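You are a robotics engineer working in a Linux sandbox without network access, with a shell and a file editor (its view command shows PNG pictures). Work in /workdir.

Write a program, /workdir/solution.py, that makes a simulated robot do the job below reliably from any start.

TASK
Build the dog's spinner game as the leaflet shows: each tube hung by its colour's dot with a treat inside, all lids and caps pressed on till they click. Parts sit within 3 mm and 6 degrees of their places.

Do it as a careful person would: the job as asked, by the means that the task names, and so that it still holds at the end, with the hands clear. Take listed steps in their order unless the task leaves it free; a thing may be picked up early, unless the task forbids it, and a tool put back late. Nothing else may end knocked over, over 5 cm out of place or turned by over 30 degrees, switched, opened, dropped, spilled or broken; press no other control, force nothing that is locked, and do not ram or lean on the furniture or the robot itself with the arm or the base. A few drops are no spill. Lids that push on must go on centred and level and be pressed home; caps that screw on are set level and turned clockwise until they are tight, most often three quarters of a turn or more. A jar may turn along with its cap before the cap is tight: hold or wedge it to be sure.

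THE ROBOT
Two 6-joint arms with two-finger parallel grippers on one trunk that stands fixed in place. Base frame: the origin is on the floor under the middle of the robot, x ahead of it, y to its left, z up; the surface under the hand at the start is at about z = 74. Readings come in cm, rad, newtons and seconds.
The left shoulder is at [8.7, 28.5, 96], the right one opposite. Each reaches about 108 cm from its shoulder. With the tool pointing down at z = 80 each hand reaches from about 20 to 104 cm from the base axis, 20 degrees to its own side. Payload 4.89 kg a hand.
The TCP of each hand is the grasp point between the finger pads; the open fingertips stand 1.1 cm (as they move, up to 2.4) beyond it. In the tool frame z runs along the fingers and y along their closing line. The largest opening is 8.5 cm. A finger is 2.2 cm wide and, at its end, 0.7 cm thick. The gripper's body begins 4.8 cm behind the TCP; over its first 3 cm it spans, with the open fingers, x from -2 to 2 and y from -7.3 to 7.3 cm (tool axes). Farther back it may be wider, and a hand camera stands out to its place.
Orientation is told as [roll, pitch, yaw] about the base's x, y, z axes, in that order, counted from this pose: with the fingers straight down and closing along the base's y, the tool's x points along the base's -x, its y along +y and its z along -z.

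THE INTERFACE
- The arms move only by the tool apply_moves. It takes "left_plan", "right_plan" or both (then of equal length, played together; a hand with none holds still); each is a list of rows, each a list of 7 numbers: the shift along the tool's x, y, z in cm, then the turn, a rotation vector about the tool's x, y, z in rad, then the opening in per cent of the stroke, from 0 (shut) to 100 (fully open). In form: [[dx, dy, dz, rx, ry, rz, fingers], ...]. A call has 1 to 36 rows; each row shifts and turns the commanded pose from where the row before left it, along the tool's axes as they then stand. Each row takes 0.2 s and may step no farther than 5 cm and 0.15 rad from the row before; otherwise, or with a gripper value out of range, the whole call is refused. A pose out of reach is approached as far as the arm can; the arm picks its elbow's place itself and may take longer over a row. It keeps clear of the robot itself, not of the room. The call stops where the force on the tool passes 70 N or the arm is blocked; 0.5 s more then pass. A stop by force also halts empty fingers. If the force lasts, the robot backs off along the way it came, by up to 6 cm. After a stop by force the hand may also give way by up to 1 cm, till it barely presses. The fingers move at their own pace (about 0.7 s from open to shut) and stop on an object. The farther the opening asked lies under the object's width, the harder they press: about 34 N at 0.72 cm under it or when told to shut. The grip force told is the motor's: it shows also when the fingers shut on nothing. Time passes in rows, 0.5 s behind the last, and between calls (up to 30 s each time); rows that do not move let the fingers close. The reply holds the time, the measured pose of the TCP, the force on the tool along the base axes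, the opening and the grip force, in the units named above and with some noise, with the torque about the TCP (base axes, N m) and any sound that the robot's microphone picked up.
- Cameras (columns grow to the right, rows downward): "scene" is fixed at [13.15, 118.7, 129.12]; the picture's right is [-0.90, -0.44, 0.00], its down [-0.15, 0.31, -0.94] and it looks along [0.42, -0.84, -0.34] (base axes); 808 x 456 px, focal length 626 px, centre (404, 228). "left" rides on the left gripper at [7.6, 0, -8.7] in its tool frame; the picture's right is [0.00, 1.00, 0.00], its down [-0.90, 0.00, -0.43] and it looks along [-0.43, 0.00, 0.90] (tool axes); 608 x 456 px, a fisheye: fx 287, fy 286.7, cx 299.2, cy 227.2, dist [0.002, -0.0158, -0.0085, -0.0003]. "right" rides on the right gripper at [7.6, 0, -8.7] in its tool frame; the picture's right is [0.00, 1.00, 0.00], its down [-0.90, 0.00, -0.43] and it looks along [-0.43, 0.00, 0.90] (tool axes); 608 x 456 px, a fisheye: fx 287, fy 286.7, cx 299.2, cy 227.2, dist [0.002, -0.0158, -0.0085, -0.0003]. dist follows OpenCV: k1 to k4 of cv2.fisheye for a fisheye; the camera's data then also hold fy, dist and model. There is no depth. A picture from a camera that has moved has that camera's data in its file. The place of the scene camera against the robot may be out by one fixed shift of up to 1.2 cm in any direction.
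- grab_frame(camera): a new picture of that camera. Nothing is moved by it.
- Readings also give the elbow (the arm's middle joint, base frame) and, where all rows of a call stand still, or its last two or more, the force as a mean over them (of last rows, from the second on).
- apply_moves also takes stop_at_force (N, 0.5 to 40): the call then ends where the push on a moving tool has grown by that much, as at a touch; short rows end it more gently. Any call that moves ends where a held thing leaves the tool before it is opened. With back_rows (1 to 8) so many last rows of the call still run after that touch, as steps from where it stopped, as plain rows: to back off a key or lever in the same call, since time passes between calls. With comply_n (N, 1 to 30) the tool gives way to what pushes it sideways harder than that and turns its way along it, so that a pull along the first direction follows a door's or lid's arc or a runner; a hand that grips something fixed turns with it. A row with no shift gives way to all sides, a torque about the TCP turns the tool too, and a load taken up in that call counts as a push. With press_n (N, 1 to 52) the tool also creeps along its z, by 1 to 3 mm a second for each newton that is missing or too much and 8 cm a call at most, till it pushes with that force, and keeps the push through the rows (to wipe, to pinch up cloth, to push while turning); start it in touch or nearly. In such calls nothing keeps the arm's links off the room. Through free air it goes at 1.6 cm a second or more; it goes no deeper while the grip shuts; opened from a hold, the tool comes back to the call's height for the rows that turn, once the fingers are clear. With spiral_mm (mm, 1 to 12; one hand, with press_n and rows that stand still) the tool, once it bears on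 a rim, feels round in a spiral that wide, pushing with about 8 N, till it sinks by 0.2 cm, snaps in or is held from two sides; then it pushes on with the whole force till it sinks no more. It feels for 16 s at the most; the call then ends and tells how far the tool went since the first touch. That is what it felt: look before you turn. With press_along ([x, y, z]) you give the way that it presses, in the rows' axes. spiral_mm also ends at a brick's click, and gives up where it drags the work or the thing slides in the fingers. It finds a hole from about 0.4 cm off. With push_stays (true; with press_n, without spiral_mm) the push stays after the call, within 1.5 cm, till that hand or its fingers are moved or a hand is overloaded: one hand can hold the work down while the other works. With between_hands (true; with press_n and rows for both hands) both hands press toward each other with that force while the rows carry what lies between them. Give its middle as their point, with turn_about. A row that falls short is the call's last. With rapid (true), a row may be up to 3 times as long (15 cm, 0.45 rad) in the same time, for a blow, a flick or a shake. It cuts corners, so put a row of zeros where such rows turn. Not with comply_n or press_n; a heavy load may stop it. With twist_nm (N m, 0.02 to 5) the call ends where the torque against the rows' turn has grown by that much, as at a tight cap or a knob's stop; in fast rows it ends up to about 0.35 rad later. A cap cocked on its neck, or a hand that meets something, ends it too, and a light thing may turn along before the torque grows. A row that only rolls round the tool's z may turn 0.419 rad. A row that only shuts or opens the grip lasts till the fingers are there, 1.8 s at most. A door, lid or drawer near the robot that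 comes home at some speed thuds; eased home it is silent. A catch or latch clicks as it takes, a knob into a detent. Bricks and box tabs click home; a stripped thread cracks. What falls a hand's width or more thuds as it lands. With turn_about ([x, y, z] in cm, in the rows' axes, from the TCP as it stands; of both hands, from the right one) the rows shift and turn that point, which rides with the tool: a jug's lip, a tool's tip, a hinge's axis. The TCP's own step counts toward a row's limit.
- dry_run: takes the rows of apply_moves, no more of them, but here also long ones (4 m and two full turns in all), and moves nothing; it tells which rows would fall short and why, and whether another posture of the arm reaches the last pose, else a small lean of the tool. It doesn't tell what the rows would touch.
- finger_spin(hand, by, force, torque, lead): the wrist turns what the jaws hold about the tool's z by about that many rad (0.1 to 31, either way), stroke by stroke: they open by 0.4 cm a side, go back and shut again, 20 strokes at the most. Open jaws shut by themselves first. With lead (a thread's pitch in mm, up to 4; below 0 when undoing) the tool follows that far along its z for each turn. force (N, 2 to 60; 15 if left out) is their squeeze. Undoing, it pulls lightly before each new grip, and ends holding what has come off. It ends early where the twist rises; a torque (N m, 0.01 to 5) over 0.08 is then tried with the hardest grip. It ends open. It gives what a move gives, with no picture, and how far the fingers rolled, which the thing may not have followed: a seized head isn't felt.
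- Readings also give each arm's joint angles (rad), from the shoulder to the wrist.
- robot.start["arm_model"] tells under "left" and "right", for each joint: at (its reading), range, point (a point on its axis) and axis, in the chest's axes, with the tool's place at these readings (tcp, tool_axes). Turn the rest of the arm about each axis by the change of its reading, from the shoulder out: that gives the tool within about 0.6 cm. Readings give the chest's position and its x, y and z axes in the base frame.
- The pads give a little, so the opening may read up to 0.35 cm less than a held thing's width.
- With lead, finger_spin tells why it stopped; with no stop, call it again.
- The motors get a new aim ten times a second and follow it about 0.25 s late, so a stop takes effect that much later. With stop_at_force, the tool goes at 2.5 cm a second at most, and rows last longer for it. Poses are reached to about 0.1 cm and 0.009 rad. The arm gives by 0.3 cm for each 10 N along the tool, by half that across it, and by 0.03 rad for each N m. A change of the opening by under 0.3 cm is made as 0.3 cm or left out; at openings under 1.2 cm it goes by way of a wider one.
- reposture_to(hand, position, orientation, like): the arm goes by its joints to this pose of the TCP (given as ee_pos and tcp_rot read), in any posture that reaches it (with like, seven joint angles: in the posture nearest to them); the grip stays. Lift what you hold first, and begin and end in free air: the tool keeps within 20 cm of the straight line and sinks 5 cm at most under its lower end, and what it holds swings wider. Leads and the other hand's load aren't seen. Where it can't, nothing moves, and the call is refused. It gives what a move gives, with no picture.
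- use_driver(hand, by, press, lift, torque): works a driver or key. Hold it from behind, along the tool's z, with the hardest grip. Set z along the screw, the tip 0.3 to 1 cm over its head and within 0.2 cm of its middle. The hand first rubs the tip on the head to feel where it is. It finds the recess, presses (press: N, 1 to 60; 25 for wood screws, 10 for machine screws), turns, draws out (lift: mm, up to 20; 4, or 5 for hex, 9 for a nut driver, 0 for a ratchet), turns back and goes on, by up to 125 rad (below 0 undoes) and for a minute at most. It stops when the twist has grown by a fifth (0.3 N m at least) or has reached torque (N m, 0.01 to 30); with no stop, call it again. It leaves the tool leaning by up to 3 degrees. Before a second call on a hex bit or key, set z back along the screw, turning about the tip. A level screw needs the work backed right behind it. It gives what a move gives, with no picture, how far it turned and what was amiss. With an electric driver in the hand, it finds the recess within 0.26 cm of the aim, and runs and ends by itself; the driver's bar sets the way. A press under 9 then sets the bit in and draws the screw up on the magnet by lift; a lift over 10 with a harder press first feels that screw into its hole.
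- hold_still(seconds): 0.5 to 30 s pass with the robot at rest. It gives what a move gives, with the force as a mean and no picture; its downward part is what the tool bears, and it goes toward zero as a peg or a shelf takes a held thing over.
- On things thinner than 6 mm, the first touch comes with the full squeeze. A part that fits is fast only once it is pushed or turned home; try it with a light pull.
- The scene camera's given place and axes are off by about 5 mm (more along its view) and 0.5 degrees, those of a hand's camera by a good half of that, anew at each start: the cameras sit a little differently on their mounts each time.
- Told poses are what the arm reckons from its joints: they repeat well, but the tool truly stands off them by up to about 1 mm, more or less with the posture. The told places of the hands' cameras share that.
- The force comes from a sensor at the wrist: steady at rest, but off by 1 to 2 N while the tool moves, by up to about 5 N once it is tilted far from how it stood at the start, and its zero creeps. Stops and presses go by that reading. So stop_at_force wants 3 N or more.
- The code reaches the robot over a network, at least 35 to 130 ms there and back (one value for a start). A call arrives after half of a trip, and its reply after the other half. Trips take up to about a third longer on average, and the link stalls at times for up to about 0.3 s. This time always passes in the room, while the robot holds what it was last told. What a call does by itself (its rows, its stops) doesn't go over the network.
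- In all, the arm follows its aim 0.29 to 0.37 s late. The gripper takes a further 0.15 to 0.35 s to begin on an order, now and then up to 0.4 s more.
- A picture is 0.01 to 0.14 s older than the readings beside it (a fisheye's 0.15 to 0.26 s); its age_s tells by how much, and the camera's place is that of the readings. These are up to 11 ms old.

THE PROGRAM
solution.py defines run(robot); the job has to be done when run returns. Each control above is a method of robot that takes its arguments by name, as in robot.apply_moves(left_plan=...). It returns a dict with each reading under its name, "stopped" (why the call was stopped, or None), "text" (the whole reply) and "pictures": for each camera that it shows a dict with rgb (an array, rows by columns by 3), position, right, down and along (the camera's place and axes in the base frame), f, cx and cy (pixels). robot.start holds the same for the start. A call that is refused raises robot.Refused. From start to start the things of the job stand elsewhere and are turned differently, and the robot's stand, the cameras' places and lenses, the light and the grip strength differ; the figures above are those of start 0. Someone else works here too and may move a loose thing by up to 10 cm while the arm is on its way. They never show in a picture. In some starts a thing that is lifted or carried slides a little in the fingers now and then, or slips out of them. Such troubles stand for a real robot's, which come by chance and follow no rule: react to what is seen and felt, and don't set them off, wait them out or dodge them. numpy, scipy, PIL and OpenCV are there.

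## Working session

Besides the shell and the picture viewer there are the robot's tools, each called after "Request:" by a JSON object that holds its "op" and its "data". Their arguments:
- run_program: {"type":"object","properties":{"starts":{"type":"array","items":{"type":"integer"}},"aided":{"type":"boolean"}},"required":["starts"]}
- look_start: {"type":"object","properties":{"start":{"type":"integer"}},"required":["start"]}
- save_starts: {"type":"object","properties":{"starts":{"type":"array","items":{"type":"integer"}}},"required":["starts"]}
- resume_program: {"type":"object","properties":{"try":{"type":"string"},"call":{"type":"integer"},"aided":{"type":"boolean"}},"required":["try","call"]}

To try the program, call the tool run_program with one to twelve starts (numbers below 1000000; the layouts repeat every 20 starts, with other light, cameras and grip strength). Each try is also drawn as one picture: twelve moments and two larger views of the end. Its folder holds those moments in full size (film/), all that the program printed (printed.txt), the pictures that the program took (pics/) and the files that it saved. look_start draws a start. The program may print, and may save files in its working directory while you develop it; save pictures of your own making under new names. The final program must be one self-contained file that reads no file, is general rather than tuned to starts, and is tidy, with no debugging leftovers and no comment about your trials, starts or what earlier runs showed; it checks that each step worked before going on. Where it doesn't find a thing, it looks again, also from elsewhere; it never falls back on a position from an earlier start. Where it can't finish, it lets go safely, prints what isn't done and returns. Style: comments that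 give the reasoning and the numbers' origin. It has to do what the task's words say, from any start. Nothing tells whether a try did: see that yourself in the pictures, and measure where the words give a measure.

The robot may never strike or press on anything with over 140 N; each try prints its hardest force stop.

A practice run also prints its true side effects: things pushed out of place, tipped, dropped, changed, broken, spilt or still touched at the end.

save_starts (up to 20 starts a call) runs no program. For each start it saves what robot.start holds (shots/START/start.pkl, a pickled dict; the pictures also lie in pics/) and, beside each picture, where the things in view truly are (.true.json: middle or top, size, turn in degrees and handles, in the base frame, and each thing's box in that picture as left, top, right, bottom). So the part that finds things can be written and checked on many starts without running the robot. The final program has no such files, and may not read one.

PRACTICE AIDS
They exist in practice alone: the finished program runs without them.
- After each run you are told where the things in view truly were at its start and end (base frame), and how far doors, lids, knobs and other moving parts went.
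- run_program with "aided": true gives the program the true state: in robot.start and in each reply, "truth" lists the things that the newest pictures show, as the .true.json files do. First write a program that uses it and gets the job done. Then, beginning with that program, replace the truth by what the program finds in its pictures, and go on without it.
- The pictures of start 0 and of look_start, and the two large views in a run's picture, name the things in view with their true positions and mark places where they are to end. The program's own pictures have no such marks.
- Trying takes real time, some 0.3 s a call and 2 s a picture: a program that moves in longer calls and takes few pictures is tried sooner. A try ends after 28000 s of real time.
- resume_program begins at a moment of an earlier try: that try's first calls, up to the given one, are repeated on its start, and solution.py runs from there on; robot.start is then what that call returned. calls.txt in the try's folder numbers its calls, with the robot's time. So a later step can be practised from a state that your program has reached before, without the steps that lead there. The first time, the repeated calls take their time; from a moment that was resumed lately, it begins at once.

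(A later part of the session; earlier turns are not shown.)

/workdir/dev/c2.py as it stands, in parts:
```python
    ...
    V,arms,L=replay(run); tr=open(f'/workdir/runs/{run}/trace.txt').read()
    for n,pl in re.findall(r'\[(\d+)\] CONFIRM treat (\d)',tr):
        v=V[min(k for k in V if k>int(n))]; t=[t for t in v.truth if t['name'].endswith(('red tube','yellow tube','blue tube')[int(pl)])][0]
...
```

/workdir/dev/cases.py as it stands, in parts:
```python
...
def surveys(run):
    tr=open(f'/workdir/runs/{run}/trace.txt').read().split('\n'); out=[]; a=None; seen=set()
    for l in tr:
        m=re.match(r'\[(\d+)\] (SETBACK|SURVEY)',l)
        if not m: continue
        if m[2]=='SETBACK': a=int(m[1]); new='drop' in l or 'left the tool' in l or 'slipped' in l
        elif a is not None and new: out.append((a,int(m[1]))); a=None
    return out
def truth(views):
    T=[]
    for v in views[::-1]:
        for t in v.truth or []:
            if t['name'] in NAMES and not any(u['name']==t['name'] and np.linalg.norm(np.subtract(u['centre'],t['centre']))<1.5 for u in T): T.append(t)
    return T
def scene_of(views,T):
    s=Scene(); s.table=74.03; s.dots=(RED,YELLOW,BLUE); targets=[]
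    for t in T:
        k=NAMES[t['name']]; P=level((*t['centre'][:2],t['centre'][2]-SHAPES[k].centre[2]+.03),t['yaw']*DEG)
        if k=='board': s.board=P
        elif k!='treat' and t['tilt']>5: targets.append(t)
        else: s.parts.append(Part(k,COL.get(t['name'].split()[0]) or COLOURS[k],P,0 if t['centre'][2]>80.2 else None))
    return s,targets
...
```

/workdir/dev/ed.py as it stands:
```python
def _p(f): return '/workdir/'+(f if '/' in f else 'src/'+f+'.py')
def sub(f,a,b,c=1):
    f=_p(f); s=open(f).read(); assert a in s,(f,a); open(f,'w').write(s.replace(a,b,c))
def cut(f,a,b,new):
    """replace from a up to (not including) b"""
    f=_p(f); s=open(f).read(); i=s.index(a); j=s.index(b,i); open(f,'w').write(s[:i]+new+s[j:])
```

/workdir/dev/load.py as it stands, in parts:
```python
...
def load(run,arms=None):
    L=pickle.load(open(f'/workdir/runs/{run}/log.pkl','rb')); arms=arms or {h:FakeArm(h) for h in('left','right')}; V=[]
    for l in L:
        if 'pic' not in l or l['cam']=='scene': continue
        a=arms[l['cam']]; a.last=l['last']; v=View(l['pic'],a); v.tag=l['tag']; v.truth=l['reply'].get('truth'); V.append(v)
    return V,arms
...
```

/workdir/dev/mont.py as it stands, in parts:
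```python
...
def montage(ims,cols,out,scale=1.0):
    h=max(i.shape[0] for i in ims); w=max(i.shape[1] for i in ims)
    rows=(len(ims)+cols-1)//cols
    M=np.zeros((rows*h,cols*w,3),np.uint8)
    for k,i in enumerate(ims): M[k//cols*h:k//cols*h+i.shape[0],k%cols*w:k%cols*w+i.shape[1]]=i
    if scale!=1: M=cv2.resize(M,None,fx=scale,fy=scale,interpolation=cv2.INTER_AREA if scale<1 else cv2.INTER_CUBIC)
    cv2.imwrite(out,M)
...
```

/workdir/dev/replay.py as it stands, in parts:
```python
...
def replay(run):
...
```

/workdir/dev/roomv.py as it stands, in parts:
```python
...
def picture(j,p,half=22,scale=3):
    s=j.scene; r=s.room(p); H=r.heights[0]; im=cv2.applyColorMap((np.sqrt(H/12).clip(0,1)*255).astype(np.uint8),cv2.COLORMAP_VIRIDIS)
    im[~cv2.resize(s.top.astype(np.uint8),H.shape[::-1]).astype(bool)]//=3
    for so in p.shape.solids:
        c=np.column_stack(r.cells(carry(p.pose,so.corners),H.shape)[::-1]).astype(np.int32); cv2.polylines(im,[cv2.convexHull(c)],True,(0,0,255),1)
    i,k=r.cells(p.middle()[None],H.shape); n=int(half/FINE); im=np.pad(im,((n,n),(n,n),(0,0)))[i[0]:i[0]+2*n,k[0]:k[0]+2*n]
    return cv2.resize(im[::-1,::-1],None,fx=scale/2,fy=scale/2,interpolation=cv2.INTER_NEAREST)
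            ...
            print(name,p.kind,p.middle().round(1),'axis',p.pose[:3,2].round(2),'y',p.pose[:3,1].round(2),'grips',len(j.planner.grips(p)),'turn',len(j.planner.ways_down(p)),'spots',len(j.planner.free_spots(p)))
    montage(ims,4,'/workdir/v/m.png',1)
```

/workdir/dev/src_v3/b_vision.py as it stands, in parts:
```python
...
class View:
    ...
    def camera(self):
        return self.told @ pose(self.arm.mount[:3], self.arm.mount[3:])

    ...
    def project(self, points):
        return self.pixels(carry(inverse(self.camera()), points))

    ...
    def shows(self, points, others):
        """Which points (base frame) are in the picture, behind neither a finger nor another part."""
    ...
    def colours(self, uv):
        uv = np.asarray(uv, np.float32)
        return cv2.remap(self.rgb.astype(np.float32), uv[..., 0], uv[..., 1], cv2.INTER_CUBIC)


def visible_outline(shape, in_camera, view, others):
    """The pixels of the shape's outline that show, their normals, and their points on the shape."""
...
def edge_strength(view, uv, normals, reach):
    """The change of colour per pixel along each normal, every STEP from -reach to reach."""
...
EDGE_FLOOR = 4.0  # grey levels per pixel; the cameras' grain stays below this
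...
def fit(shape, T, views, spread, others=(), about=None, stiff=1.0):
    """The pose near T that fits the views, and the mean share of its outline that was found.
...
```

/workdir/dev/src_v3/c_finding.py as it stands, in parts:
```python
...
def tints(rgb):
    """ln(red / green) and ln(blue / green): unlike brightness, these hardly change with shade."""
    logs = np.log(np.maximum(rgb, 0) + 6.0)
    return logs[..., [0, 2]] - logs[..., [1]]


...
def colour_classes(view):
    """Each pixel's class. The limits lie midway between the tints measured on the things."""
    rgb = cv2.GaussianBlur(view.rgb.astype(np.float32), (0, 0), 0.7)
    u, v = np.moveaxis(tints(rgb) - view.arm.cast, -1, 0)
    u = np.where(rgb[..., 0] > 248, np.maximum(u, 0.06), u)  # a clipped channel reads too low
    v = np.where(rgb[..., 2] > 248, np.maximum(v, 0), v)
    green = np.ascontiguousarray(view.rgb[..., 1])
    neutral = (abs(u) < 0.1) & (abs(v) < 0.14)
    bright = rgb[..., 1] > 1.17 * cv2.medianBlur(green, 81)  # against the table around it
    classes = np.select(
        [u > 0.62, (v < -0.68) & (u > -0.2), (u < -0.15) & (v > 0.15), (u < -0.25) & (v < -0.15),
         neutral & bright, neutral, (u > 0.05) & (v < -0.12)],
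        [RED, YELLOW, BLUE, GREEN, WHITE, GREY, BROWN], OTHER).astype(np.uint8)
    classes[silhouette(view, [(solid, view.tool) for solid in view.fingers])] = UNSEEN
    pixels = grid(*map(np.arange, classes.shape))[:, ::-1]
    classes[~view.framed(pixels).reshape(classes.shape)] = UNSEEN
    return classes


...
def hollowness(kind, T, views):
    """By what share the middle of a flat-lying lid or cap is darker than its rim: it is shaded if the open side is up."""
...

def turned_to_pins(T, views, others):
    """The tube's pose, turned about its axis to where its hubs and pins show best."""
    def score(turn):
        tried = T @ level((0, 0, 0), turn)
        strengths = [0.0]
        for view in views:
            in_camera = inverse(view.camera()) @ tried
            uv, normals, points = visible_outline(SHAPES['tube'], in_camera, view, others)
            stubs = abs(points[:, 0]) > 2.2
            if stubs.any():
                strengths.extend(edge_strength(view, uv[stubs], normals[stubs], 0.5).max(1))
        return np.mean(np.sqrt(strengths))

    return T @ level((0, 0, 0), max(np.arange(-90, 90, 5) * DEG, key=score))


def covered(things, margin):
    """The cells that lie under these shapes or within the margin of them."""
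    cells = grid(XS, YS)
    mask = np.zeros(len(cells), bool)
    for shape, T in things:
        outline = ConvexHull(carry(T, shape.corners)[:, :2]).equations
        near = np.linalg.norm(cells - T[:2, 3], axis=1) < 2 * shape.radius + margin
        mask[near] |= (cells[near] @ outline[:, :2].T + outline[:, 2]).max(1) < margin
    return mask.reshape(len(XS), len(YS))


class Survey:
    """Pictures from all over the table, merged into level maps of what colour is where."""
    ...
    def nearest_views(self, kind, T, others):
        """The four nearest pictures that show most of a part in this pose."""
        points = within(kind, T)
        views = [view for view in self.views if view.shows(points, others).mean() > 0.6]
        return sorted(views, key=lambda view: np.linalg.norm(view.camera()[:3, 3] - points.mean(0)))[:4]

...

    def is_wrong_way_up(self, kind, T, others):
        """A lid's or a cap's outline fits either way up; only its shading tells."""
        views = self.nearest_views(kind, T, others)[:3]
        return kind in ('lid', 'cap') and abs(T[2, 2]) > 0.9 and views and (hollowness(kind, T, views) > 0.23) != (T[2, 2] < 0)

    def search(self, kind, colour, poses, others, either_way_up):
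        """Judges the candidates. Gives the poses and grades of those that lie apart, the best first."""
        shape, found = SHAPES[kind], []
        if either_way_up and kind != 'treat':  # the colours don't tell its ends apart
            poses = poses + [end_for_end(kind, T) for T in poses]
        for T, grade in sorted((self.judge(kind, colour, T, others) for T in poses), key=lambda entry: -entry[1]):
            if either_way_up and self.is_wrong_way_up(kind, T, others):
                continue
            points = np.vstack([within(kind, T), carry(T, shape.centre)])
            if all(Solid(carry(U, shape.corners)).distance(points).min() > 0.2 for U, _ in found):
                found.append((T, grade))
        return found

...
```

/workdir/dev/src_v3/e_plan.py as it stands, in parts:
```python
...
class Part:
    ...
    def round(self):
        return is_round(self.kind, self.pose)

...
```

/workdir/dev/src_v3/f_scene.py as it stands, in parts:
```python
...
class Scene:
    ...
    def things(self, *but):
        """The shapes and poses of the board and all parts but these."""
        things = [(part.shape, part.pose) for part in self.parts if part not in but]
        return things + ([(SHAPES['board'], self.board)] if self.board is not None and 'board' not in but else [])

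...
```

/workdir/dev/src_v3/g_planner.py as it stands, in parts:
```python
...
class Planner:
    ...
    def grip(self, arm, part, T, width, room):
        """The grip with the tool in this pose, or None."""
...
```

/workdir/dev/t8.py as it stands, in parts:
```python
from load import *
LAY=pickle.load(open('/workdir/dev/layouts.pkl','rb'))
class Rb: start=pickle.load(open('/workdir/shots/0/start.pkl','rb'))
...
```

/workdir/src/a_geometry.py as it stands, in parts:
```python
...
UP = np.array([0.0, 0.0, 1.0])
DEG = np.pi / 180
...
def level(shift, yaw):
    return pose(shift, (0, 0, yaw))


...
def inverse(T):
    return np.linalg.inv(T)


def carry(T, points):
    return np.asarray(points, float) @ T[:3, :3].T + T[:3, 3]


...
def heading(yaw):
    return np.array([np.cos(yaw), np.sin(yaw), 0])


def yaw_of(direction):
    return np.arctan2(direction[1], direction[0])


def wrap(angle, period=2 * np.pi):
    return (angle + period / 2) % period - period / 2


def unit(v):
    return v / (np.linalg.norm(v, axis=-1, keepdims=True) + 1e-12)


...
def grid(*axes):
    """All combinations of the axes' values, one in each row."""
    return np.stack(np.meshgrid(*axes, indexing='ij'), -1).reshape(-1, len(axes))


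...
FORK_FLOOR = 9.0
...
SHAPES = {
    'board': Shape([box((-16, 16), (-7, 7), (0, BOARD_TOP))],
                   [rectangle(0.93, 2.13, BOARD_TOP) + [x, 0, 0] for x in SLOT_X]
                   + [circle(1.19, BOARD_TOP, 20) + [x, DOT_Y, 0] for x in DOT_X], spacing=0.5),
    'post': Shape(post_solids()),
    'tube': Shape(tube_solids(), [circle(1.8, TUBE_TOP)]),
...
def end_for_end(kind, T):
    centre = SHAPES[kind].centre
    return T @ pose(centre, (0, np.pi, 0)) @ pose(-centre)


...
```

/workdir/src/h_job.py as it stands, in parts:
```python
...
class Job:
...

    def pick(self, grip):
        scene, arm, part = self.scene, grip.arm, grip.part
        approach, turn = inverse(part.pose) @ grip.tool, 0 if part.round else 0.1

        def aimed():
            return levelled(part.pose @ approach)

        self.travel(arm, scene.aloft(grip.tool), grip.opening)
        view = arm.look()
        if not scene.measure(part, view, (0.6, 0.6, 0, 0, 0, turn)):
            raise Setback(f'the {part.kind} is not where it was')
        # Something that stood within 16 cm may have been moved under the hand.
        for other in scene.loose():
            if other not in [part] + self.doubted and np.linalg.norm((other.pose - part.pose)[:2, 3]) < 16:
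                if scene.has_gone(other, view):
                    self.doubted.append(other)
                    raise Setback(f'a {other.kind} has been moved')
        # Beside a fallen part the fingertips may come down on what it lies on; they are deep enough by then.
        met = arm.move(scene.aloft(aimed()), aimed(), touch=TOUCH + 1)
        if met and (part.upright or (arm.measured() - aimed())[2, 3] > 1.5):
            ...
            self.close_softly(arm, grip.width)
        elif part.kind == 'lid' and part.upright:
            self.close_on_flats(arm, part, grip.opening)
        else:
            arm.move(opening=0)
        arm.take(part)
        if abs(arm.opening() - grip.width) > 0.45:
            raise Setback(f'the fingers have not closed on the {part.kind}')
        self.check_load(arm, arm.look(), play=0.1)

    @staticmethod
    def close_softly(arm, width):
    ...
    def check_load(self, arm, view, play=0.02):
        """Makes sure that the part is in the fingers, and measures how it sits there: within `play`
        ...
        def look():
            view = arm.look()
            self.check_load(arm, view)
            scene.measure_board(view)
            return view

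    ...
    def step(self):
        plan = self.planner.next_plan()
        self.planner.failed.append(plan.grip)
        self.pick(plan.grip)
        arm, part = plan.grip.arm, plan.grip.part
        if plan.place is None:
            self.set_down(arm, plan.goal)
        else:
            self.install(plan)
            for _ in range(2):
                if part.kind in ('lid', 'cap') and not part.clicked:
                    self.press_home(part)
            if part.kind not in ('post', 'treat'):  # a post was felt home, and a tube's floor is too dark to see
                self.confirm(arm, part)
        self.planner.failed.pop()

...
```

```bash
cd /workdir && awk -F'[][]' '$2>=380 && $2<=520' runs/035_start58/trace.txt | cut -c1-260 | grep -vE "board|move " | head -50
```

```text
[380] PICK post right [ 50.96 -22.83  74.07] up 1.0 yaw/lean [-1.  0.] w 1.8 3.8 cost 0.0
[383]    measure post 0.82 at [ 50.77 -22.85  79.67] tilt 0.0 | err [ 0.07 -0.05  0.07] tt 0 yaw -0.5
[383]    gone? tube None False 0.75
[383]    gone? post None False 0.94
[385]    measure post 0.85 at [ 50.76 -22.82  79.68] tilt 0.0 | err [ 0.06 -0.02  0.08] tt 0 yaw 0.1
[387]    load [-0.02  0.04  4.03] [ 0.23 -0.  ] sup [0.83 0.78] at [ 50.75 -22.79  79.67] tilt 0.0 | err [0.05 0.01 0.07] tt 0 yaw 0.3
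[387] INSTALL post 2
[390]    load [-0.02  0.05  4.03] [ 0.23 -0.  ] sup [0.69 0.75] at [55.98  4.38 93.14] tilt 0.2 | err [ 0.08 -0.02  0.14] tt 0 yaw 0.4
[392]    load [-0.02  0.04  4.03] [ 0.23 -0.  ] sup [0.8 0.8] at [55.96  4.3  83.33] tilt 0.2 | err [ 0.16 -0.    0.13] tt 0 yaw 0.4
[394] PICK post right [ 62.15 -23.8   74.07] up 1.0 yaw/lean [-16.   0.] w 1.8 3.8 cost 1.0
[397]    measure post 0.79 at [ 62.23 -23.74  79.67] tilt 0.0 | err [ 0.13 -0.04  0.07] tt 0 yaw -0.3
[397]    gone? tube None False 0.79
[397]    gone? tube None False 0.78
[399]    measure post 0.86 at [ 62.29 -23.75  79.64] tilt 0.0 | err [ 0.19 -0.05  0.04] tt 0 yaw -0.1
[401]    load [-0.1   0.04  4.13] [ 0. -0.] sup [0.86 0.86] at [ 62.28 -23.71  79.65] tilt 0.1 | err [ 0.18 -0.01  0.05] tt 0 yaw -0.4
[406] DROPPED post share 0.57 [ 59.03 -12.67  97.36] thud []
[406] SETBACK test drop
[432]    search post [([59.0, -12.7, 79.7], 1.0, 0.78), ([64.5, 53.2, 76.3], -0.0, 0.57), ([55.2, 16.8, 77.9], -0.1, 0.56), ([56.0, 5.2, 82.3], 1.0, 0.3)]
[432]    search treat [([52.0, -71.0, 75.2], 1.0, 0.43), ([70.4, -55.6, 75.2], 1.0, 0.31), ([49.8, -71.1, 75.2], 1.0, 0.28), ([54.9, 3.8, 77.8], 1.0, 0.26)]
[432] CLOSE VIEWS [ 58.96 -12.67  79.67]
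[439] CLOSE VIEWS [ 52.   -70.97  75.16]
[445] CLOSE VIEWS [ 70.41 -55.57  75.16]
[451] CLOSE VIEWS [ 49.83 -71.09  75.16]
[457]    search post [([59.0, -12.7, 79.7], -1.0, 0.72), ([64.5, 53.2, 76.3], -0.0, 0.57), ([55.2, 16.8, 77.9], -0.1, 0.56), ([56.2, 6.2, 82.3], -1.0, 0.3)]
[457]    search treat [([70.9, -54.9, 75.2], 1.0, 0.4), ([54.9, 3.8, 77.8], 1.0, 0.4), ([55.5, -3.9, 77.8], 1.0, 0.29), ([54.4, 21.1, 77.8], 1.0, 0.17)]
[457] CLOSE VIEWS [54.89  3.85 77.76]
[464] CLOSE VIEWS [55.47 -3.91 77.76]
[471]    search treat [([54.4, 21.7, 77.8], 1.0, 0.49), ([70.9, -54.9, 75.2], 1.0, 0.4), ([54.7, 19.2, 77.8], 1.0, 0.34), ([54.9, 13.7, 77.8], 1.0, 0.28)]
[471] CLOSE VIEWS [54.43 21.67 77.76]
[478] CLOSE VIEWS [54.68 19.18 77.76]
[484] CLOSE VIEWS [54.92 13.7  77.76]
[490]    search treat [([70.9, -54.9, 75.2], 1.0, 0.4), ([62.5, 52.2, 75.2], 1.0, 0.27), ([54.2, 21.0, 77.8], 1.0, 0.27), ([57.2, -3.4, 77.8], 1.0, 0.24)]
[490] CLOSE VIEWS [62.5  52.21 75.16]
[496]    search treat [([70.9, -54.9, 75.2], 1.0, 0.4), ([54.2, 21.0, 77.8], 1.0, 0.27), ([57.2, -3.4, 77.8], 1.0, 0.24), ([54.8, 13.7, 77.8], 1.0, 0.22)]
[496] SURVEY table 74.07 wall 79.2 [array([ 0.44,  0.13, -0.06,  0.  ,  0.  , -0.01]), array([-0.04,  0.33, -0.04,  0.  ,  0.  ,  0.  ])] missing [('treat', 3, 1)] [('tube', [63, -17], 1), ('tube', [72, -12], 1), ('tube', [42, -15], 1), ('cap', [51, 38], 1), (
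[496] PICK post right [ 59.   -12.69  85.27] up -1.0 yaw/lean [170.  35.] w 1.8 3.8 cost 5.1
[499]    measure post 0.73 at [ 58.95 -12.72  79.67] tilt 180.0 | err [ 0.05 -0.12  0.07] tt 0 yaw 0.8
[499]    gone? tube None False 0.7
[501]    measure post 0.72 at [ 58.79 -12.69  79.67] tilt 180.0 | err [-0.11 -0.09  0.07] tt 0 yaw 0.5
[503]    load [2.32 0.01 4.44] [34.1  0. ] sup [0.58 0.73] at [ 58.83 -12.75  79.73] tilt 178.3 | err [-0.07 -0.05  0.13] tt 1 yaw -0.4
[503] SET DOWN [ 47.52 -28.14  76.17] 0.0
[506]    load [ 2.33 -0.    4.44] [34.1  0. ] sup [0.78 0.66] at [ 42.04 -27.24  89.69] tilt 89.9 | err [ 0.14  0.06 -0.01] tt 88 yaw -0.6
[509] PICK post right [ 47.5  -28.22  76.17] up 0.0 yaw/lean [-10.  -0.] w 1.8 3.8 cost 0.0
[512]    measure post 0.88 at [ 41.9  -27.28  76.17] tilt 90.0 | err [0.   0.02 0.07] tt 90 yaw -0.5
[512]    gone? tube None False 0.77
[514]    measure post 0.59 at [ 41.97 -27.27  76.16] tilt 90.0 | err [0.07 0.03 0.06] tt 90 yaw -0.6
[516]    load [-3.55  0.05  0.64] [57.3  0. ] sup [0.55 0.47] at [ 41.97 -27.21  76.16] tilt 90.0 | err [ 0.07 -0.01  0.06] tt 90 yaw -0.4
[516] SET DOWN [ 63.12 -28.93  76.17] 0.0
[519]    load [-3.56  0.05  0.64] [57.3  0. ] sup [0.53 0.61] at [ 57.67 -27.95  89.67] tilt 90.0 | err [0.07 0.05 0.07] tt 90 yaw -0.4
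```

```bash
cd /workdir && ls -d runs/033* | tr '\n' ' '; cat > dev/ends_data.py <<'E'
"""Poses of posts and tubes just after a survey, with that survey's nearest views -> v/ends.pkl"""
from cases import *
out=[]
for d in sorted(glob.glob('/workdir/runs/033*')+glob.glob('/workdir/runs/035*')):
    run=os.path.basename(d); V,_,L=replay(run); tr=open(d+'/trace.txt').read().split('\n'); a=0; last=None; first=False
    for i,l in enumerate(tr):
        n=int(l[1:l.index(']')]) if l.startswith('[') else None
        if 'SETBACK' in l: a=n
        if 'SURVEY' in l: last=(a,n); first=True
        m=re.search(r'PICK (post|tube) \w+ \[(.*?)\] up (\S+)',l)
        if m and first:
            first=False
            c=re.search(r'measure \w+ (\S+) at \[(.*?)\]',tr[i+1])
            if not c or not float(c[1])>.5: continue
            kind=m[1]; o=np.array(m[2].split(),float); c=np.array(c[2].split(),float); ax=unit(c-o)
            views=[v for k,v in V.items() if last[0]<k<=last[1]]; sv=Survey.__new__(Survey); sv.views=views; best=None
            if abs(float(m[3]))>.97: ax=UP*np.sign(float(m[3])); xs=[heading(y*DEG) for y in range(0,180,15)]
            else: x=unit(np.cross(ax,UP)); xs=[x,np.cross(ax,x)]
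            for x in xs:
                T=np.eye(4); T[:3,:3]=np.column_stack([x,np.cross(ax,x),ax]); T[:3,3]=c-ax*SHAPES[kind].centre[2]
                vs=sv.nearest_views(kind,T,[])
                if not vs: continue
                if kind=='tube': T=turned_to_pins(T,vs,[])
                T,s=fit(SHAPES[kind],T,vs,(.3,.3,.2,.05,.05,.12))
                if best is None or s>best[0]: best=(s,T,[v.n for v in vs])
            if best: out.append((run,n,kind,*best)); print(run,n,kind,m[3],round(best[0],2),best[2],flush=True)
pickle.dump(out,open('/workdir/v/ends.pkl','wb'))
E
time python3 dev/ends_data.py | awk '{printf "%s %s %s %s %s; ", substr($1,10),$2,$3,$4,$5}'
```

```text
runs/033_start48 runs/033_start49 runs/033_start50 runs/033_start51 runs/033_start52 runs/033_start53 48 45 post 1.0 0.85; 48 94 post 0.0 0.87; 48 167 post 0.0 0.76; 48 235 post 0.0 0.84; 48 307 post 1.0 0.8; 49 45 post 1.0 0.77; 49 89 post 0.0 0.68; 49 182 post 1.0 0.79; 49 504 post 0.0 0.66; 49 576 post 0.0 0.79; 50 45 post 1.0 0.81; 50 89 post 0.0 0.72; 50 180 post 0.0 0.88; 50 233 post 1.0 0.81; 50 298 post 0.0 0.89; 50 364 post 1.0 0.78; 50 439 post 0.0 0.79; 50 497 post 0.0 0.82; 51 45 post 1.0 0.74; 51 134 post 1.0 0.79; 51 265 post 0.0 0.8; 51 427 tube 1.0 0.72; 52 45 post 1.0 0.77; 52 90 post 0.0 0.88; 52 183 post 0.0 0.78; 52 271 post 0.0 0.85; 52 345 tube 1.0 0.71; 53 45 post 1.0 0.89; 53 89 post 0.0 0.86; 53 147 post 0.0 0.88; 53 183 post 0.0 0.95; 53 228 post 0.0 0.89; 53 351 post 0.0 0.78; 53 481 post 0.0 0.86; 53 598 post 1.0 0.63; 56 45 post 1.0 0.85; 56 89 post -0.0 0.88; 56 130 post 0.0 0.86; 56 214 post -0.0 0.81; 56 324 tube 0.01 0.7; 56 429 post -0.03 0.83; 56 544 tube 1.0 0.76; 56 630 tube 1.0 0.77; 57 45 post 1.0 0.79; 57 89 post -0.01 0.83; 57 188 post -0.07 0.78; 57 259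 post -0.01 0.78; 57 325 post -0.0 0.77; 57 396 post -0.01 0.83; 57 436 post -0.01 0.76; 57 520 tube 0.02 0.7; 57 606 tube 1.0 0.68; 58 45 post 1.0 0.8; 58 90 post -0.0 0.84; 58 229 post -0.0 0.85; 58 367 post 1.0 0.72; 58 496 post -1.0 0.69; 58 644 tube 1.0 0.9; 58 751 tube 1.0 0.81; 59 45 post 1.0 0.83; 59 78 post 1.0 0.72; 59 144 post 1.0 0.9; 59 208 post -0.0 0.81; 59 340 post 0.04 0.89; 59 387 post -0.0 0.84; 59 454 tube 0.02 0.76; 59 531 tube 1.0 0.68; 59 607 tube -0.0 0.84; 
real	3m8.390s
user	3m57.121s
sys	0m3.472s
```

```bash
cd /workdir && cat > dev/ends.py <<'E'
from cases import *
D=pickle.load(open('/workdir/v/ends.pkl','rb'))
if not os.path.exists('/workdir/v/ends_views.pkl'):
    W={}
    for run in sorted({d[0] for d in D}):
        V,_,_=replay(run)
        for d in D:
            if d[0]==run: W[d[:2]]=[V[k] for k in d[5]]
    pickle.dump(W,open('/workdir/v/ends_views.pkl','wb'))
W=pickle.load(open('/workdir/v/ends_views.pkl','rb'))
def edge_ev(kind,T,views):
    tot=0
    for view in views:
        uv,normals,points=visible_outline(SHAPES[kind],inverse(view.camera())@T,view,[])
        own=(abs(points[:,1])<.7)&(points[:,2]>8.9) if kind=='post' else (abs(points[:,0])>2.2)|(np.hypot(*points[:,:2].T)<1.9)
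        if own.any():
            s=edge_strength(view,uv[own],normals[own],1).max(1); tot+=(s/(s+2*EDGE_FLOOR)-.33).sum()
    return tot/len(views)
def shade(kind,T,views):
    r=[]
    for view in views:
        eye=carry(inverse(T),view.camera()[:3,3])
        if kind=='post':
            faces=[(grid([s*.9],[0],(9.5,10.1,10.7)),np.array([s,0,0])) for s in(1,-1)]+[(grid((-.5,0,.5),[0],[11.2]),UP)]; off=np.array([0,1.3,0])
            for P,nrm in faces:
                if unit(eye-P[1])@nrm>.3:
                    Q=carry(T,np.array([P,P+off,P-off])); ok=view.shows(Q.reshape(-1,3),[]).reshape(3,-1).all(0)
                    c=np.log(view.colours(view.project(Q)).clip(0)+6); r+=list(np.minimum(np.linalg.norm(c[0]-c[1],axis=1),np.linalg.norm(c[0]-c[2],axis=1))[ok])
    return np.mean(r) if r else 0
for run,n,kind,s,T,vs in D:
    v=W[run,n]; U=end_for_end(kind,T); sp=[fit(SHAPES[kind],X,v,(.1,.1,0,0,0,0),about=level(carry(X,SHAPES[kind].centre),0))[1] for X in(T,U)]
    print(run[-2:],n,kind,'up %.0f xz %.0f'%(T[2,2],abs(T[2,0])),'sup %.2f %.2f'%tuple(sp),'edge %5.1f %5.1f'%(edge_ev(kind,T,v),edge_ev(kind,U,v)),'shade %.2f %.2f'%(shade(kind,T,v),shade(kind,U,v)) if kind=='post' else '')
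E
time python3 dev/ends.py | sort -k3,3 -k5,5 -k7,7
```

```text
49 89 post up -0 xz 0 sup 0.68 0.66 edge   7.1   7.0 shade 0.00 0.16
52 183 post up -0 xz 0 sup 0.78 0.75 edge   8.0  10.9 shade 0.00 0.00
53 89 post up -0 xz 0 sup 0.87 0.85 edge  11.3   9.3 shade 0.00 0.00
57 325 post up -0 xz 0 sup 0.77 0.72 edge  10.9   9.3 shade 0.00 0.00
57 396 post up -0 xz 0 sup 0.83 0.79 edge  11.9   9.6 shade 0.00 0.10
59 208 post up -0 xz 0 sup 0.81 0.72 edge   9.3   6.2 shade 0.77 0.09
49 504 post up -0 xz 1 sup 0.66 0.54 edge  19.9   4.0 shade 0.87 0.22
50 180 post up -0 xz 1 sup 0.89 0.72 edge  30.2   4.3 shade 3.06 0.14
50 497 post up -0 xz 1 sup 0.83 0.73 edge  28.6   2.5 shade 3.13 0.12
50 89 post up -0 xz 1 sup 0.71 0.65 edge  23.4   6.7 shade 2.04 0.10
52 90 post up -0 xz 1 sup 0.88 0.74 edge  23.8   3.4 shade 2.42 0.09
53 147 post up -0 xz 1 sup 0.88 0.72 edge  26.8  10.2 shade 1.63 0.12
53 183 post up -0 xz 1 sup 0.95 0.78 edge  24.3   9.1 shade 1.61 0.13
56 214 post up -0 xz 1 sup 0.81 0.68 edge  26.1   0.8 shade 1.64 0.08
56 429 post up -0 xz 1 sup 0.83 0.68 edge  27.1   4.0 shade 2.11 0.16
56 89 post up -0 xz 1 sup 0.89 0.74 edge  26.4   5.8 shade 2.40 0.13
57 188 post up -0 xz 1 sup 0.78 0.64 edge  27.5   2.7 shade 1.78 0.13
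57 259 post up -0 xz 1 sup 0.78 0.65 edge  18.4   5.3 shade 1.87 0.09
57 436 post up -0 xz 1 sup 0.77 0.64 edge  22.3   7.5 shade 1.49 0.08
57 89 post up -0 xz 1 sup 0.83 0.71 edge  24.6   7.0 shade 1.35 0.08
58 90 post up -0 xz 1 sup 0.84 0.71 edge  27.2  -2.3 shade 1.60 0.10
59 387 post up -0 xz 1 sup 0.84 0.69 edge  29.5   2.3 shade 1.67 0.13
58 496 post up -1 xz 0 sup 0.69 0.70 edge   4.2  28.8 shade 0.00 1.12
51 265 post up 0 xz 0 sup 0.81 0.76 edge   9.8   9.9 shade 0.41 0.55
53 228 post up 0 xz 0 sup 0.89 0.83 edge  10.7   8.9 shade 0.00 0.00
53 481 post up 0 xz 0 sup 0.86 0.79 edge  13.0   9.5 shade 0.94 0.22
58 229 post up 0 xz 0 sup 0.85 0.81 edge   9.7   7.4 shade 0.00 0.19
48 167 post up 0 xz 1 sup 0.76 0.63 edge  21.3   1.7 shade 1.28 0.08
48 235 post up 0 xz 1 sup 0.84 0.72 edge  25.5   1.4 shade 1.43 0.10
48 94 post up 0 xz 1 sup 0.87 0.72 edge  24.2   5.6 shade 1.46 0.12
49 576 post up 0 xz 1 sup 0.80 0.69 edge  24.9   2.4 shade 2.60 0.09
50 298 post up 0 xz 1 sup 0.89 0.78 edge  27.7   1.3 shade 2.70 0.08
50 439 post up 0 xz 1 sup 0.79 0.68 edge  26.7   4.3 shade 1.49 0.13
52 271 post up 0 xz 1 sup 0.85 0.74 edge  32.1  -1.7 shade 3.10 0.13
53 351 post up 0 xz 1 sup 0.79 0.64 edge  24.4  -1.2 shade 0.96 0.08
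56 130 post up 0 xz 1 sup 0.87 0.72 edge  27.0   5.5 shade 1.82 0.12
59 340 post up 0 xz 1 sup 0.90 0.76 edge  29.8   2.8 shade 1.54 0.11
48 307 post up 1 xz 0 sup 0.80 0.74 edge  34.7   6.6 shade 1.14 0.10
48 45 post up 1 xz 0 sup 0.85 0.76 edge  21.6  -0.1 shade 0.42 0.12
49 182 post up 1 xz 0 sup 0.79 0.75 edge  34.7   3.8 shade 1.22 0.16
49 45 post up 1 xz 0 sup 0.75 0.70 edge  17.2   3.0 shade 0.60 0.09
50 233 post up 1 xz 0 sup 0.81 0.70 edge  28.8   1.5 shade 0.98 0.16
50 364 post up 1 xz 0 sup 0.79 0.75 edge  26.9   9.5 shade 2.23 0.00
50 45 post up 1 xz 0 sup 0.80 0.81 edge  32.6   4.5 shade 0.92 0.08
51 134 post up 1 xz 0 sup 0.79 0.74 edge  32.7   6.5 shade 1.03 0.09
51 45 post up 1 xz 0 sup 0.74 0.72 edge  27.4  11.2 shade 1.11 0.18
52 45 post up 1 xz 0 sup 0.76 0.72 edge  26.2   0.2 shade 0.99 0.11
53 45 post up 1 xz 0 sup 0.89 0.86 edge  37.5   5.3 shade 1.06 0.16
53 598 post up 1 xz 0 sup 0.64 0.60 edge  14.0  -0.2 shade 1.08 0.14
56 45 post up 1 xz 0 sup 0.84 0.82 edge  32.5   1.6 shade 0.67 0.16
57 45 post up 1 xz 0 sup 0.79 0.79 edge  26.6   7.0 shade 1.37 0.08
58 367 post up 1 xz 0 sup 0.73 0.66 edge  18.3   1.0 shade 0.81 0.04
58 45 post up 1 xz 0 sup 0.80 0.76 edge  17.3   2.3 shade 0.50 0.20
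59 144 post up 1 xz 0 sup 0.90 0.78 edge  21.7   3.6 shade 1.71 0.08
59 45 post up 1 xz 0 sup 0.82 0.70 edge  24.6  -2.2 shade 0.38 0.08
59 78 post up 1 xz 0 sup 0.74 0.68 edge  29.3   4.4 shade 1.04 0.15
59 607 tube up -0 xz 0 sup 0.84 0.61 edge  51.1   0.3 
56 324 tube up 0 xz 0 sup 0.70 0.47 edge  40.5   1.4 
57 520 tube up 0 xz 0 sup 0.70 0.54 edge  39.0   0.8 
59 454 tube up 0 xz 0 sup 0.75 0.55 edge  42.2  -1.7 
51 427 tube up 1 xz 0 sup 0.72 0.64 edge  55.6  15.1 
52 345 tube up 1 xz 0 sup 0.72 0.53 edge  45.4   5.8 
56 544 tube up 1 xz 0 sup 0.76 0.57 edge  46.9  11.4 
56 630 tube up 1 xz 0 sup 0.77 0.63 edge  59.9   8.9 
57 606 tube up 1 xz 0 sup 0.67 0.50 edge  55.2   9.0 
58 644 tube up 1 xz 0 sup 0.89 0.64 edge  47.1  11.5 
58 751 tube up 1 xz 0 sup 0.80 0.57 edge  58.3   7.3 
59 531 tube up 1 xz 0 sup 0.68 0.51 edge  58.2  13.9 
real	0m56.684s
user	1m6.493s
sys	0m2.537s
```

```bash
cd /workdir && cat > /tmp/y.py <<'E'
import sys; sys.path.insert(0,'/workdir/dev')
from cases import *
V,_,_=replay('035_start57'); views=[v for n,v in V.items() if 634<n<=667]; s,t=scene_of(views,truth(views)); print(t)
c=np.array(t[0]['centre']); vs=sorted(views,key=lambda v:np.linalg.norm(v.camera()[:3,3]-c))[:4]; ims=[]
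pal=np.array([[0,0,0],[110,110,110],[255,255,255],[40,90,150],[0,0,255],[0,255,255],[255,0,0],[0,200,0],[255,0,255]],np.uint8)
for v in vs:
    u,w=v.project(c).astype(int); sl=np.s_[max(0,w-70):max(0,w-70)+140,max(0,u-70):max(0,u-70)+140]
    ims+=[cv2.resize(v.rgb[sl][...,::-1].copy(),(280,280)),cv2.resize(pal[colour_classes(v)[sl]],(280,280),interpolation=0)]
    P=v.rgb[w-6:w+7:4,u-6:u+7:4].reshape(-1,3); print(v.n,v.arm.cast,P[:8].tolist(),(tints(P.astype(float))-v.arm.cast)[:8].round(2).tolist())
montage(ims,4,'/workdir/v/m.png',1)
E
python3 /tmp/y.py
```

```text
[{'name': 'yellow tube', 'centre': [70.8, -30.9, 76.1], 'size': [7.6, 4.2, 9.2], 'yaw': -65.0, 'tilt': 90, 'foot_top_z': [72.5, 79.7]}, {'name': 'blue tube', 'centre': [61.0, -34.2, 2.1], 'size': [7.6, 4.2, 9.2], 'yaw': 9.0, 'tilt': 90, 'foot_top_z': [-1.5, 5.8]}]
663 [-0.095 -0.035] [[221, 196, 57], [219, 197, 57], [221, 196, 58], [223, 199, 59], [227, 207, 61], [233, 210, 63], [232, 210, 64], [235, 213, 64]] [[0.21, -1.13], [0.2, -1.14], [0.21, -1.11], [0.21, -1.11], [0.18, -1.12], [0.2, -1.11], [0.19, -1.09], [0.19, -1.11]]
665 [-0.095 -0.035] [[254, 255, 101], [254, 246, 82], [253, 234, 71], [241, 220, 66], [255, 255, 112], [255, 254, 92], [255, 240, 75], [247, 227, 68]] [[0.09, -0.86], [0.13, -1.02], [0.17, -1.1], [0.18, -1.11], [0.09, -0.76], [0.1, -0.94], [0.15, -1.08], [0.18, -1.11]]
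667 [-0.095 -0.035] [[253, 254, 153], [252, 252, 141], [255, 254, 131], [252, 252, 116], [255, 255, 144], [255, 255, 130], [254, 255, 119], [255, 254, 105]] [[0.09, -0.46], [0.09, -0.53], [0.1, -0.61], [0.09, -0.71], [0.09, -0.52], [0.09, -0.62], [0.09, -0.7], [0.1, -0.82]]
641 [-0.095 -0.035] [[255, 255, 147], [254, 254, 126], [255, 252, 104], [245, 231, 76], [255, 255, 150], [253, 253, 130], [255, 255, 113], [248, 238, 84]] [[0.09, -0.5], [0.09, -0.64], [0.11, -0.82], [0.15, -1.03], [0.09, -0.48], [0.09, -0.61], [0.09, -0.75], [0.14, -0.96]]
```

View /workdir/v/m.png

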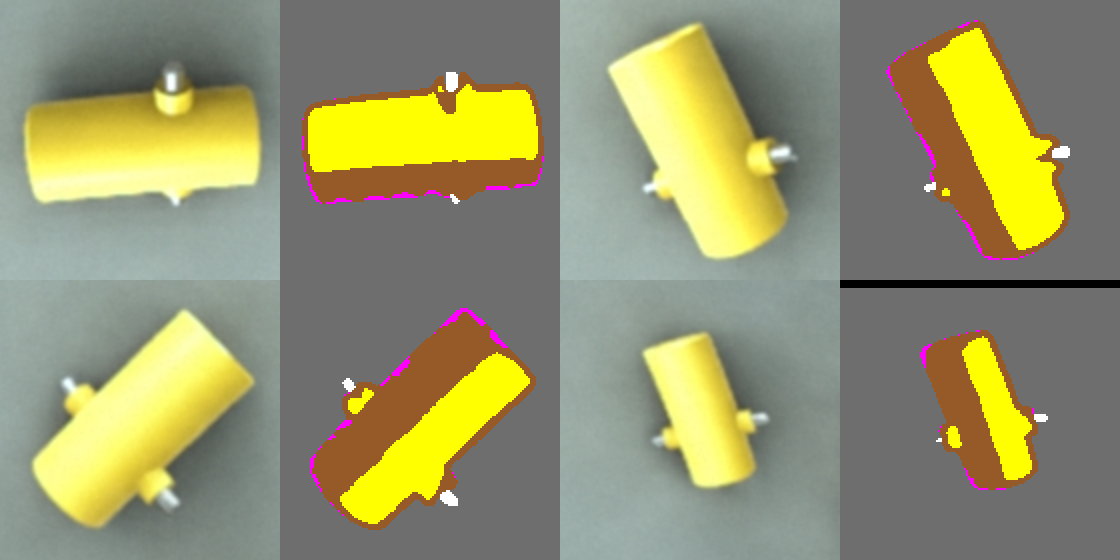

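```bash
cd /workdir && cat > /tmp/y2.py <<'E'
import sys; sys.path.insert(0,'/workdir/dev')
from cases import *
for d in sorted(glob.glob('/workdir/runs/032*')+glob.glob('/workdir/runs/033*')+glob.glob('/workdir/runs/035*')):
    V,_,_=replay(os.path.basename(d)); vs=list(V.values())[:20]; T=truth(vs); b=[t for t in T if 'board' in t['name']][0]
    B=level((*b['centre'][:2],74),b['yaw']*DEG); P=carry(B,grid(np.arange(-15,15,.3),np.r_[np.arange(2.6,6.6,.3)],[2.6])); R=[]
    for v in vs:
        ok=v.shows(P,[]); 
        if ok.any():
            c=v.colours(v.project(P[ok])[None])[0]; R.append(np.column_stack([c,tints(c)-v.arm.cast]))
    R=np.vstack(R); m=R[:,1]>240
    print(d[-2:],'G max',np.percentile(R[:,1],99).round(),'share',m.mean().round(2),np.percentile(R[m,4],[2,50,98]).round(2) if m.mean()>.005 else '', 'all v',np.percentile(R[:,4],[5,50,95]).round(2))
E
python3 /tmp/y2.py
```

```text
40 G max 244.0 share 0.02 [-0.17 -0.13 -0.04] all v [-0.37 -0.33 -0.21]
41 G max 254.0 share 0.02 [-0.2  -0.14 -0.  ] all v [-0.35 -0.32 -0.23]
42 G max 211.0 share 0.0  all v [-0.38 -0.34 -0.23]
43 G max 255.0 share 0.08 [-0.28 -0.2  -0.01] all v [-0.35 -0.31 -0.21]
44 G max 255.0 share 0.17 [-0.28 -0.22  0.06] all v [-0.35 -0.29 -0.16]
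45 G max 255.0 share 0.02 [-0.16 -0.05 -0.  ] all v [-0.37 -0.33 -0.2 ]
46 G max 227.0 share 0.0  all v [-0.36 -0.32 -0.23]
47 G max 255.0 share 0.13 [-0.32 -0.26 -0.06] all v [-0.35 -0.31 -0.24]
48 G max 210.0 share 0.0  all v [-0.36 -0.33 -0.19]
49 G max 225.0 share 0.0  all v [-0.35 -0.32 -0.19]
50 G max 255.0 share 0.04 [-0.25 -0.1   0.06] all v [-0.35 -0.3  -0.17]
51 G max 255.0 share 0.09 [-0.27 -0.15  0.08] all v [-0.34 -0.29 -0.16]
52 G max 251.0 share 0.02 [-0.22 -0.17 -0.06] all v [-0.35 -0.32 -0.23]
53 G max 247.0 share 0.03 [-0.3  -0.27 -0.13] all v [-0.34 -0.3  -0.19]
56 G max 243.0 share 0.02 [-0.22  0.    0.05] all v [-0.35 -0.31 -0.16]
57 G max 232.0 share 0.0  all v [-0.35 -0.32 -0.23]
58 G max 205.0 share 0.0  all v [-0.36 -0.33 -0.24]
59 G max 255.0 share 0.03 [-0.2   0.01  0.09] all v [-0.36 -0.32 -0.17]
```

```bash
cd /workdir && python3 - <<'E'
import sys; sys.path.insert(0,'dev')
from ed import *
sub('c_finding',"""    v = np.where(rgb[..., 2] > 248, np.maximum(v, 0), v)
""","""    v = np.where(rgb[..., 2] > 248, np.maximum(v, 0), v)
    yellow = (v < np.where(rgb[..., 1] > 240, -0.36, -0.68)) & (u > -0.2)  # glare pales it, and the wood too
""")
sub('c_finding',"[u > 0.62, (v < -0.68) & (u > -0.2), (u","[u > 0.62, yellow, (u")
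cut('c_finding',"def turned_to_pins(","def covered(",'''def end_marks(kind, T, views, others):
    """How many points of a post's fork, or of a tube's mouth and pins, show as edges in a picture.
    Each counts from -1/3 to 2/3, so that mere grain sums to about nothing."""
    total = 0.0
    for view in views:
        uv, normals, points = visible_outline(SHAPES[kind], inverse(view.camera()) @ T, view, others)
        x, y, z = abs(points.T)
        marks = (y < 0.7) & (z > FORK_FLOOR - 0.1) if kind == 'post' else (x > 2.2) | (np.hypot(x, y) < 1.9)
        if marks.any():
            strength = edge_strength(view, uv[marks], normals[marks], 1).max(1)
            total += np.sum(strength / (strength + 2 * EDGE_FLOOR) - 1 / 3)
    return total / len(views)


def turned_to_pins(T, views, others):
    """The tube's pose, turned about its axis to where its hubs and pins show best."""
    return max((T @ level((0, 0, 0), turn) for turn in np.arange(-90, 90, 5) * DEG),
               key=lambda tried: end_marks('tube', tried, views, others))


def is_wrong_way_up(kind, T, views, others):
    """Whether the pictures show that a part lies end for end: most of its outline fits either way."""
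    if kind in ('post', 'tube'):  # the right end has 12 to 50 points more, if the marks show at all
        return end_marks(kind, end_for_end(kind, T), views, others) > end_marks(kind, T, views, others) + 6
    return kind != 'treat' and abs(T[2, 2]) > 0.9 and (hollowness(kind, T, views) > 0.23) != (T[2, 2] < 0)


''')
cut('c_finding',"    def is_wrong_way_up(self","    def search(","")
sub('c_finding',"""            if either_way_up and self.is_wrong_way_up(kind, T, others):
""","""            if grade == 0 or either_way_up and is_wrong_way_up(kind, T, self.nearest_views(kind, T, others)[:3], others):
""")
E
cat > /tmp/h.py <<'E'
import sys; sys.path.insert(0,'/workdir/dev')
from cases import *
R={}
for d in sorted(glob.glob('/workdir/runs/032*')):
    V,_,_=replay(os.path.basename(d)); tr=open(d+'/trace.txt').read().split('\n')
    for i,l in enumerate(tr):
        m=re.search(r'PICK (post|tube|lid|cap) ',l)
        if not m: continue
        c=re.search(r'\[(\d+)\]\s+measure \w+ (\S+) at \[(.*?)\]',tr[i+1]); kind=m[1]
        if not c or not float(c[2])>.5: continue
        v=V[int(c[1])]; c=np.array(c[3].split(),float); t=min(v.truth,key=lambda t:np.linalg.norm(c-t['centre']))
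        T=level(c-SHAPES[kind].centre,t['yaw']*DEG)
        if kind in('lid','cap'): R.setdefault(kind,[]).append(round(hollowness(kind,T,[v]),2))
        else:
            R.setdefault(kind,[]).append((round(end_marks(kind,T,[v],[])),round(end_marks(kind,end_for_end(kind,T),[v],[]))))
            if kind=='tube': R.setdefault('pins',[]).append(round(np.degrees(wrap(yaw_of(turned_to_pins(T@level((0,0,0),.5),[v],[])[:3,0])-yaw_of(T[:3,0]),np.pi))))
for k in R: print(k,np.array(sorted(R[k])).tolist())
E
python3 /tmp/h.py
```

```text
post [[-7, 21], [19, 0], [21, 0], [22, 0], [22, 0], [24, 0], [24, 0], [24, 0], [25, 0], [26, 0], [26, 0], [26, 0], [26, 0], [27, 0], [27, 0], [27, 0], [27, 0], [28, 0], [28, 0], [28, 0], [28, 0], [28, 0], [28, 0], [29, 0], [29, 0], [29, 0], [29, 0], [29, 0], [29, 0], [29, 0], [30, 0], [30, 0], [30, 0], [31, 0], [31, 0], [32, 0], [45, -1]]
tube [[42, 4], [43, -2], [44, 5], [48, 3], [48, 5], [49, 1], [49, 5], [50, -2], [50, 6], [51, -1], [51, 3], [51, 3], [51, 5], [51, 9], [52, 4], [52, 4], [53, 4], [54, 3], [55, 4], [57, 6]]
pins [-1, -1, -1, -1, -1, -1, -1, -1, -1, -1, -1, -1, -1, -1, -1, -1, -1, -1, -1, 4]
lid [-0.05000000074505806, -0.05000000074505806, -0.03999999910593033, -0.029999999329447746, -0.029999999329447746, -0.029999999329447746, -0.019999999552965164, -0.019999999552965164, -0.019999999552965164, -0.0, 0.0, 0.0, -0.0, 0.0, 0.0, 0.009999999776482582, 0.009999999776482582, 0.009999999776482582, 0.019999999552965164, 0.019999999552965164, 0.029999999329447746, 0.029999999329447746]
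cap [-0.1599999964237213, -0.12999999523162842, -0.11999999731779099, -0.10999999940395355, -0.10000000149011612, -0.09000000357627869, -0.09000000357627869, -0.07999999821186066, -0.07000000029802322, -0.05999999865889549, -0.05999999865889549, -0.05000000074505806, -0.03999999910593033, -0.03999999910593033, -0.029999999329447746, -0.029999999329447746, -0.029999999329447746, -0.029999999329447746, -0.029999999329447746, -0.029999999329447746, -0.019999999552965164, -0.019999999552965164, -0.019999999552965164, -0.019999999552965164, -0.019999999552965164, -0.009999999776482582, 0.0, 0.03999999910593033, 0.05999999865889549]
```

```bash
cd /workdir && python3 - <<'E'
import sys; sys.path.insert(0,'dev')
from ed import *
sub('h_job',"""    def pick(self, grip):
""","""    def pick(self, grip):
        \"\"\"Takes the part, unless it turns out to lie end for end. Gives whether it did.\"\"\"
""")
sub('h_job',"""        # Something that stood within 16 cm""","""        if is_wrong_way_up(part.kind, part.pose, [view], scene.things(part)):
            part.pose = end_for_end(part.kind, part.pose)
            return False
        # Something that stood within 16 cm""")
sub('h_job',"""        self.check_load(arm, arm.look(), play=0.1)
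""","""        self.check_load(arm, arm.look(), play=0.1)
        return True
""")
sub('h_job',"""        self.pick(plan.grip)
        arm, part = plan.grip.arm, plan.grip.part
""","""        if not self.pick(plan.grip):
            return
        arm, part = plan.grip.arm, plan.grip.part
""")
E
cat > /tmp/t.py <<'E'
import sys; sys.path.insert(0,'/workdir/dev')
from cases import *
ims=[]
for run in ('032_start40','032_start42','032_start46'):
    V,_,_=replay(run); tr=open(f'/workdir/runs/{run}/trace.txt').read()
    for kind in('tube','lid'):
      for m in re.finditer(r'\[(\d+)\] CONFIRM '+kind,tr):
        v=V[min(k for k in V if k>int(m[1]))]; eye=v.camera()[:3,3]
        t=min([t for t in v.truth if t['name'].endswith(' tube')],key=lambda t:np.linalg.norm((eye-t['centre'])[:2]))
        u,w=v.project(np.array(t['centre'])).astype(int); im=v.rgb[max(0,w-50):max(0,w-50)+100,u-50:u+50,::-1]
        ims.append(cv2.resize((255*(im/255.)**.55).astype(np.uint8),(200,200)))
montage(ims,6,'/workdir/v/m.png',1)
E
python3 /tmp/t.py
```

```text
(no output)
```

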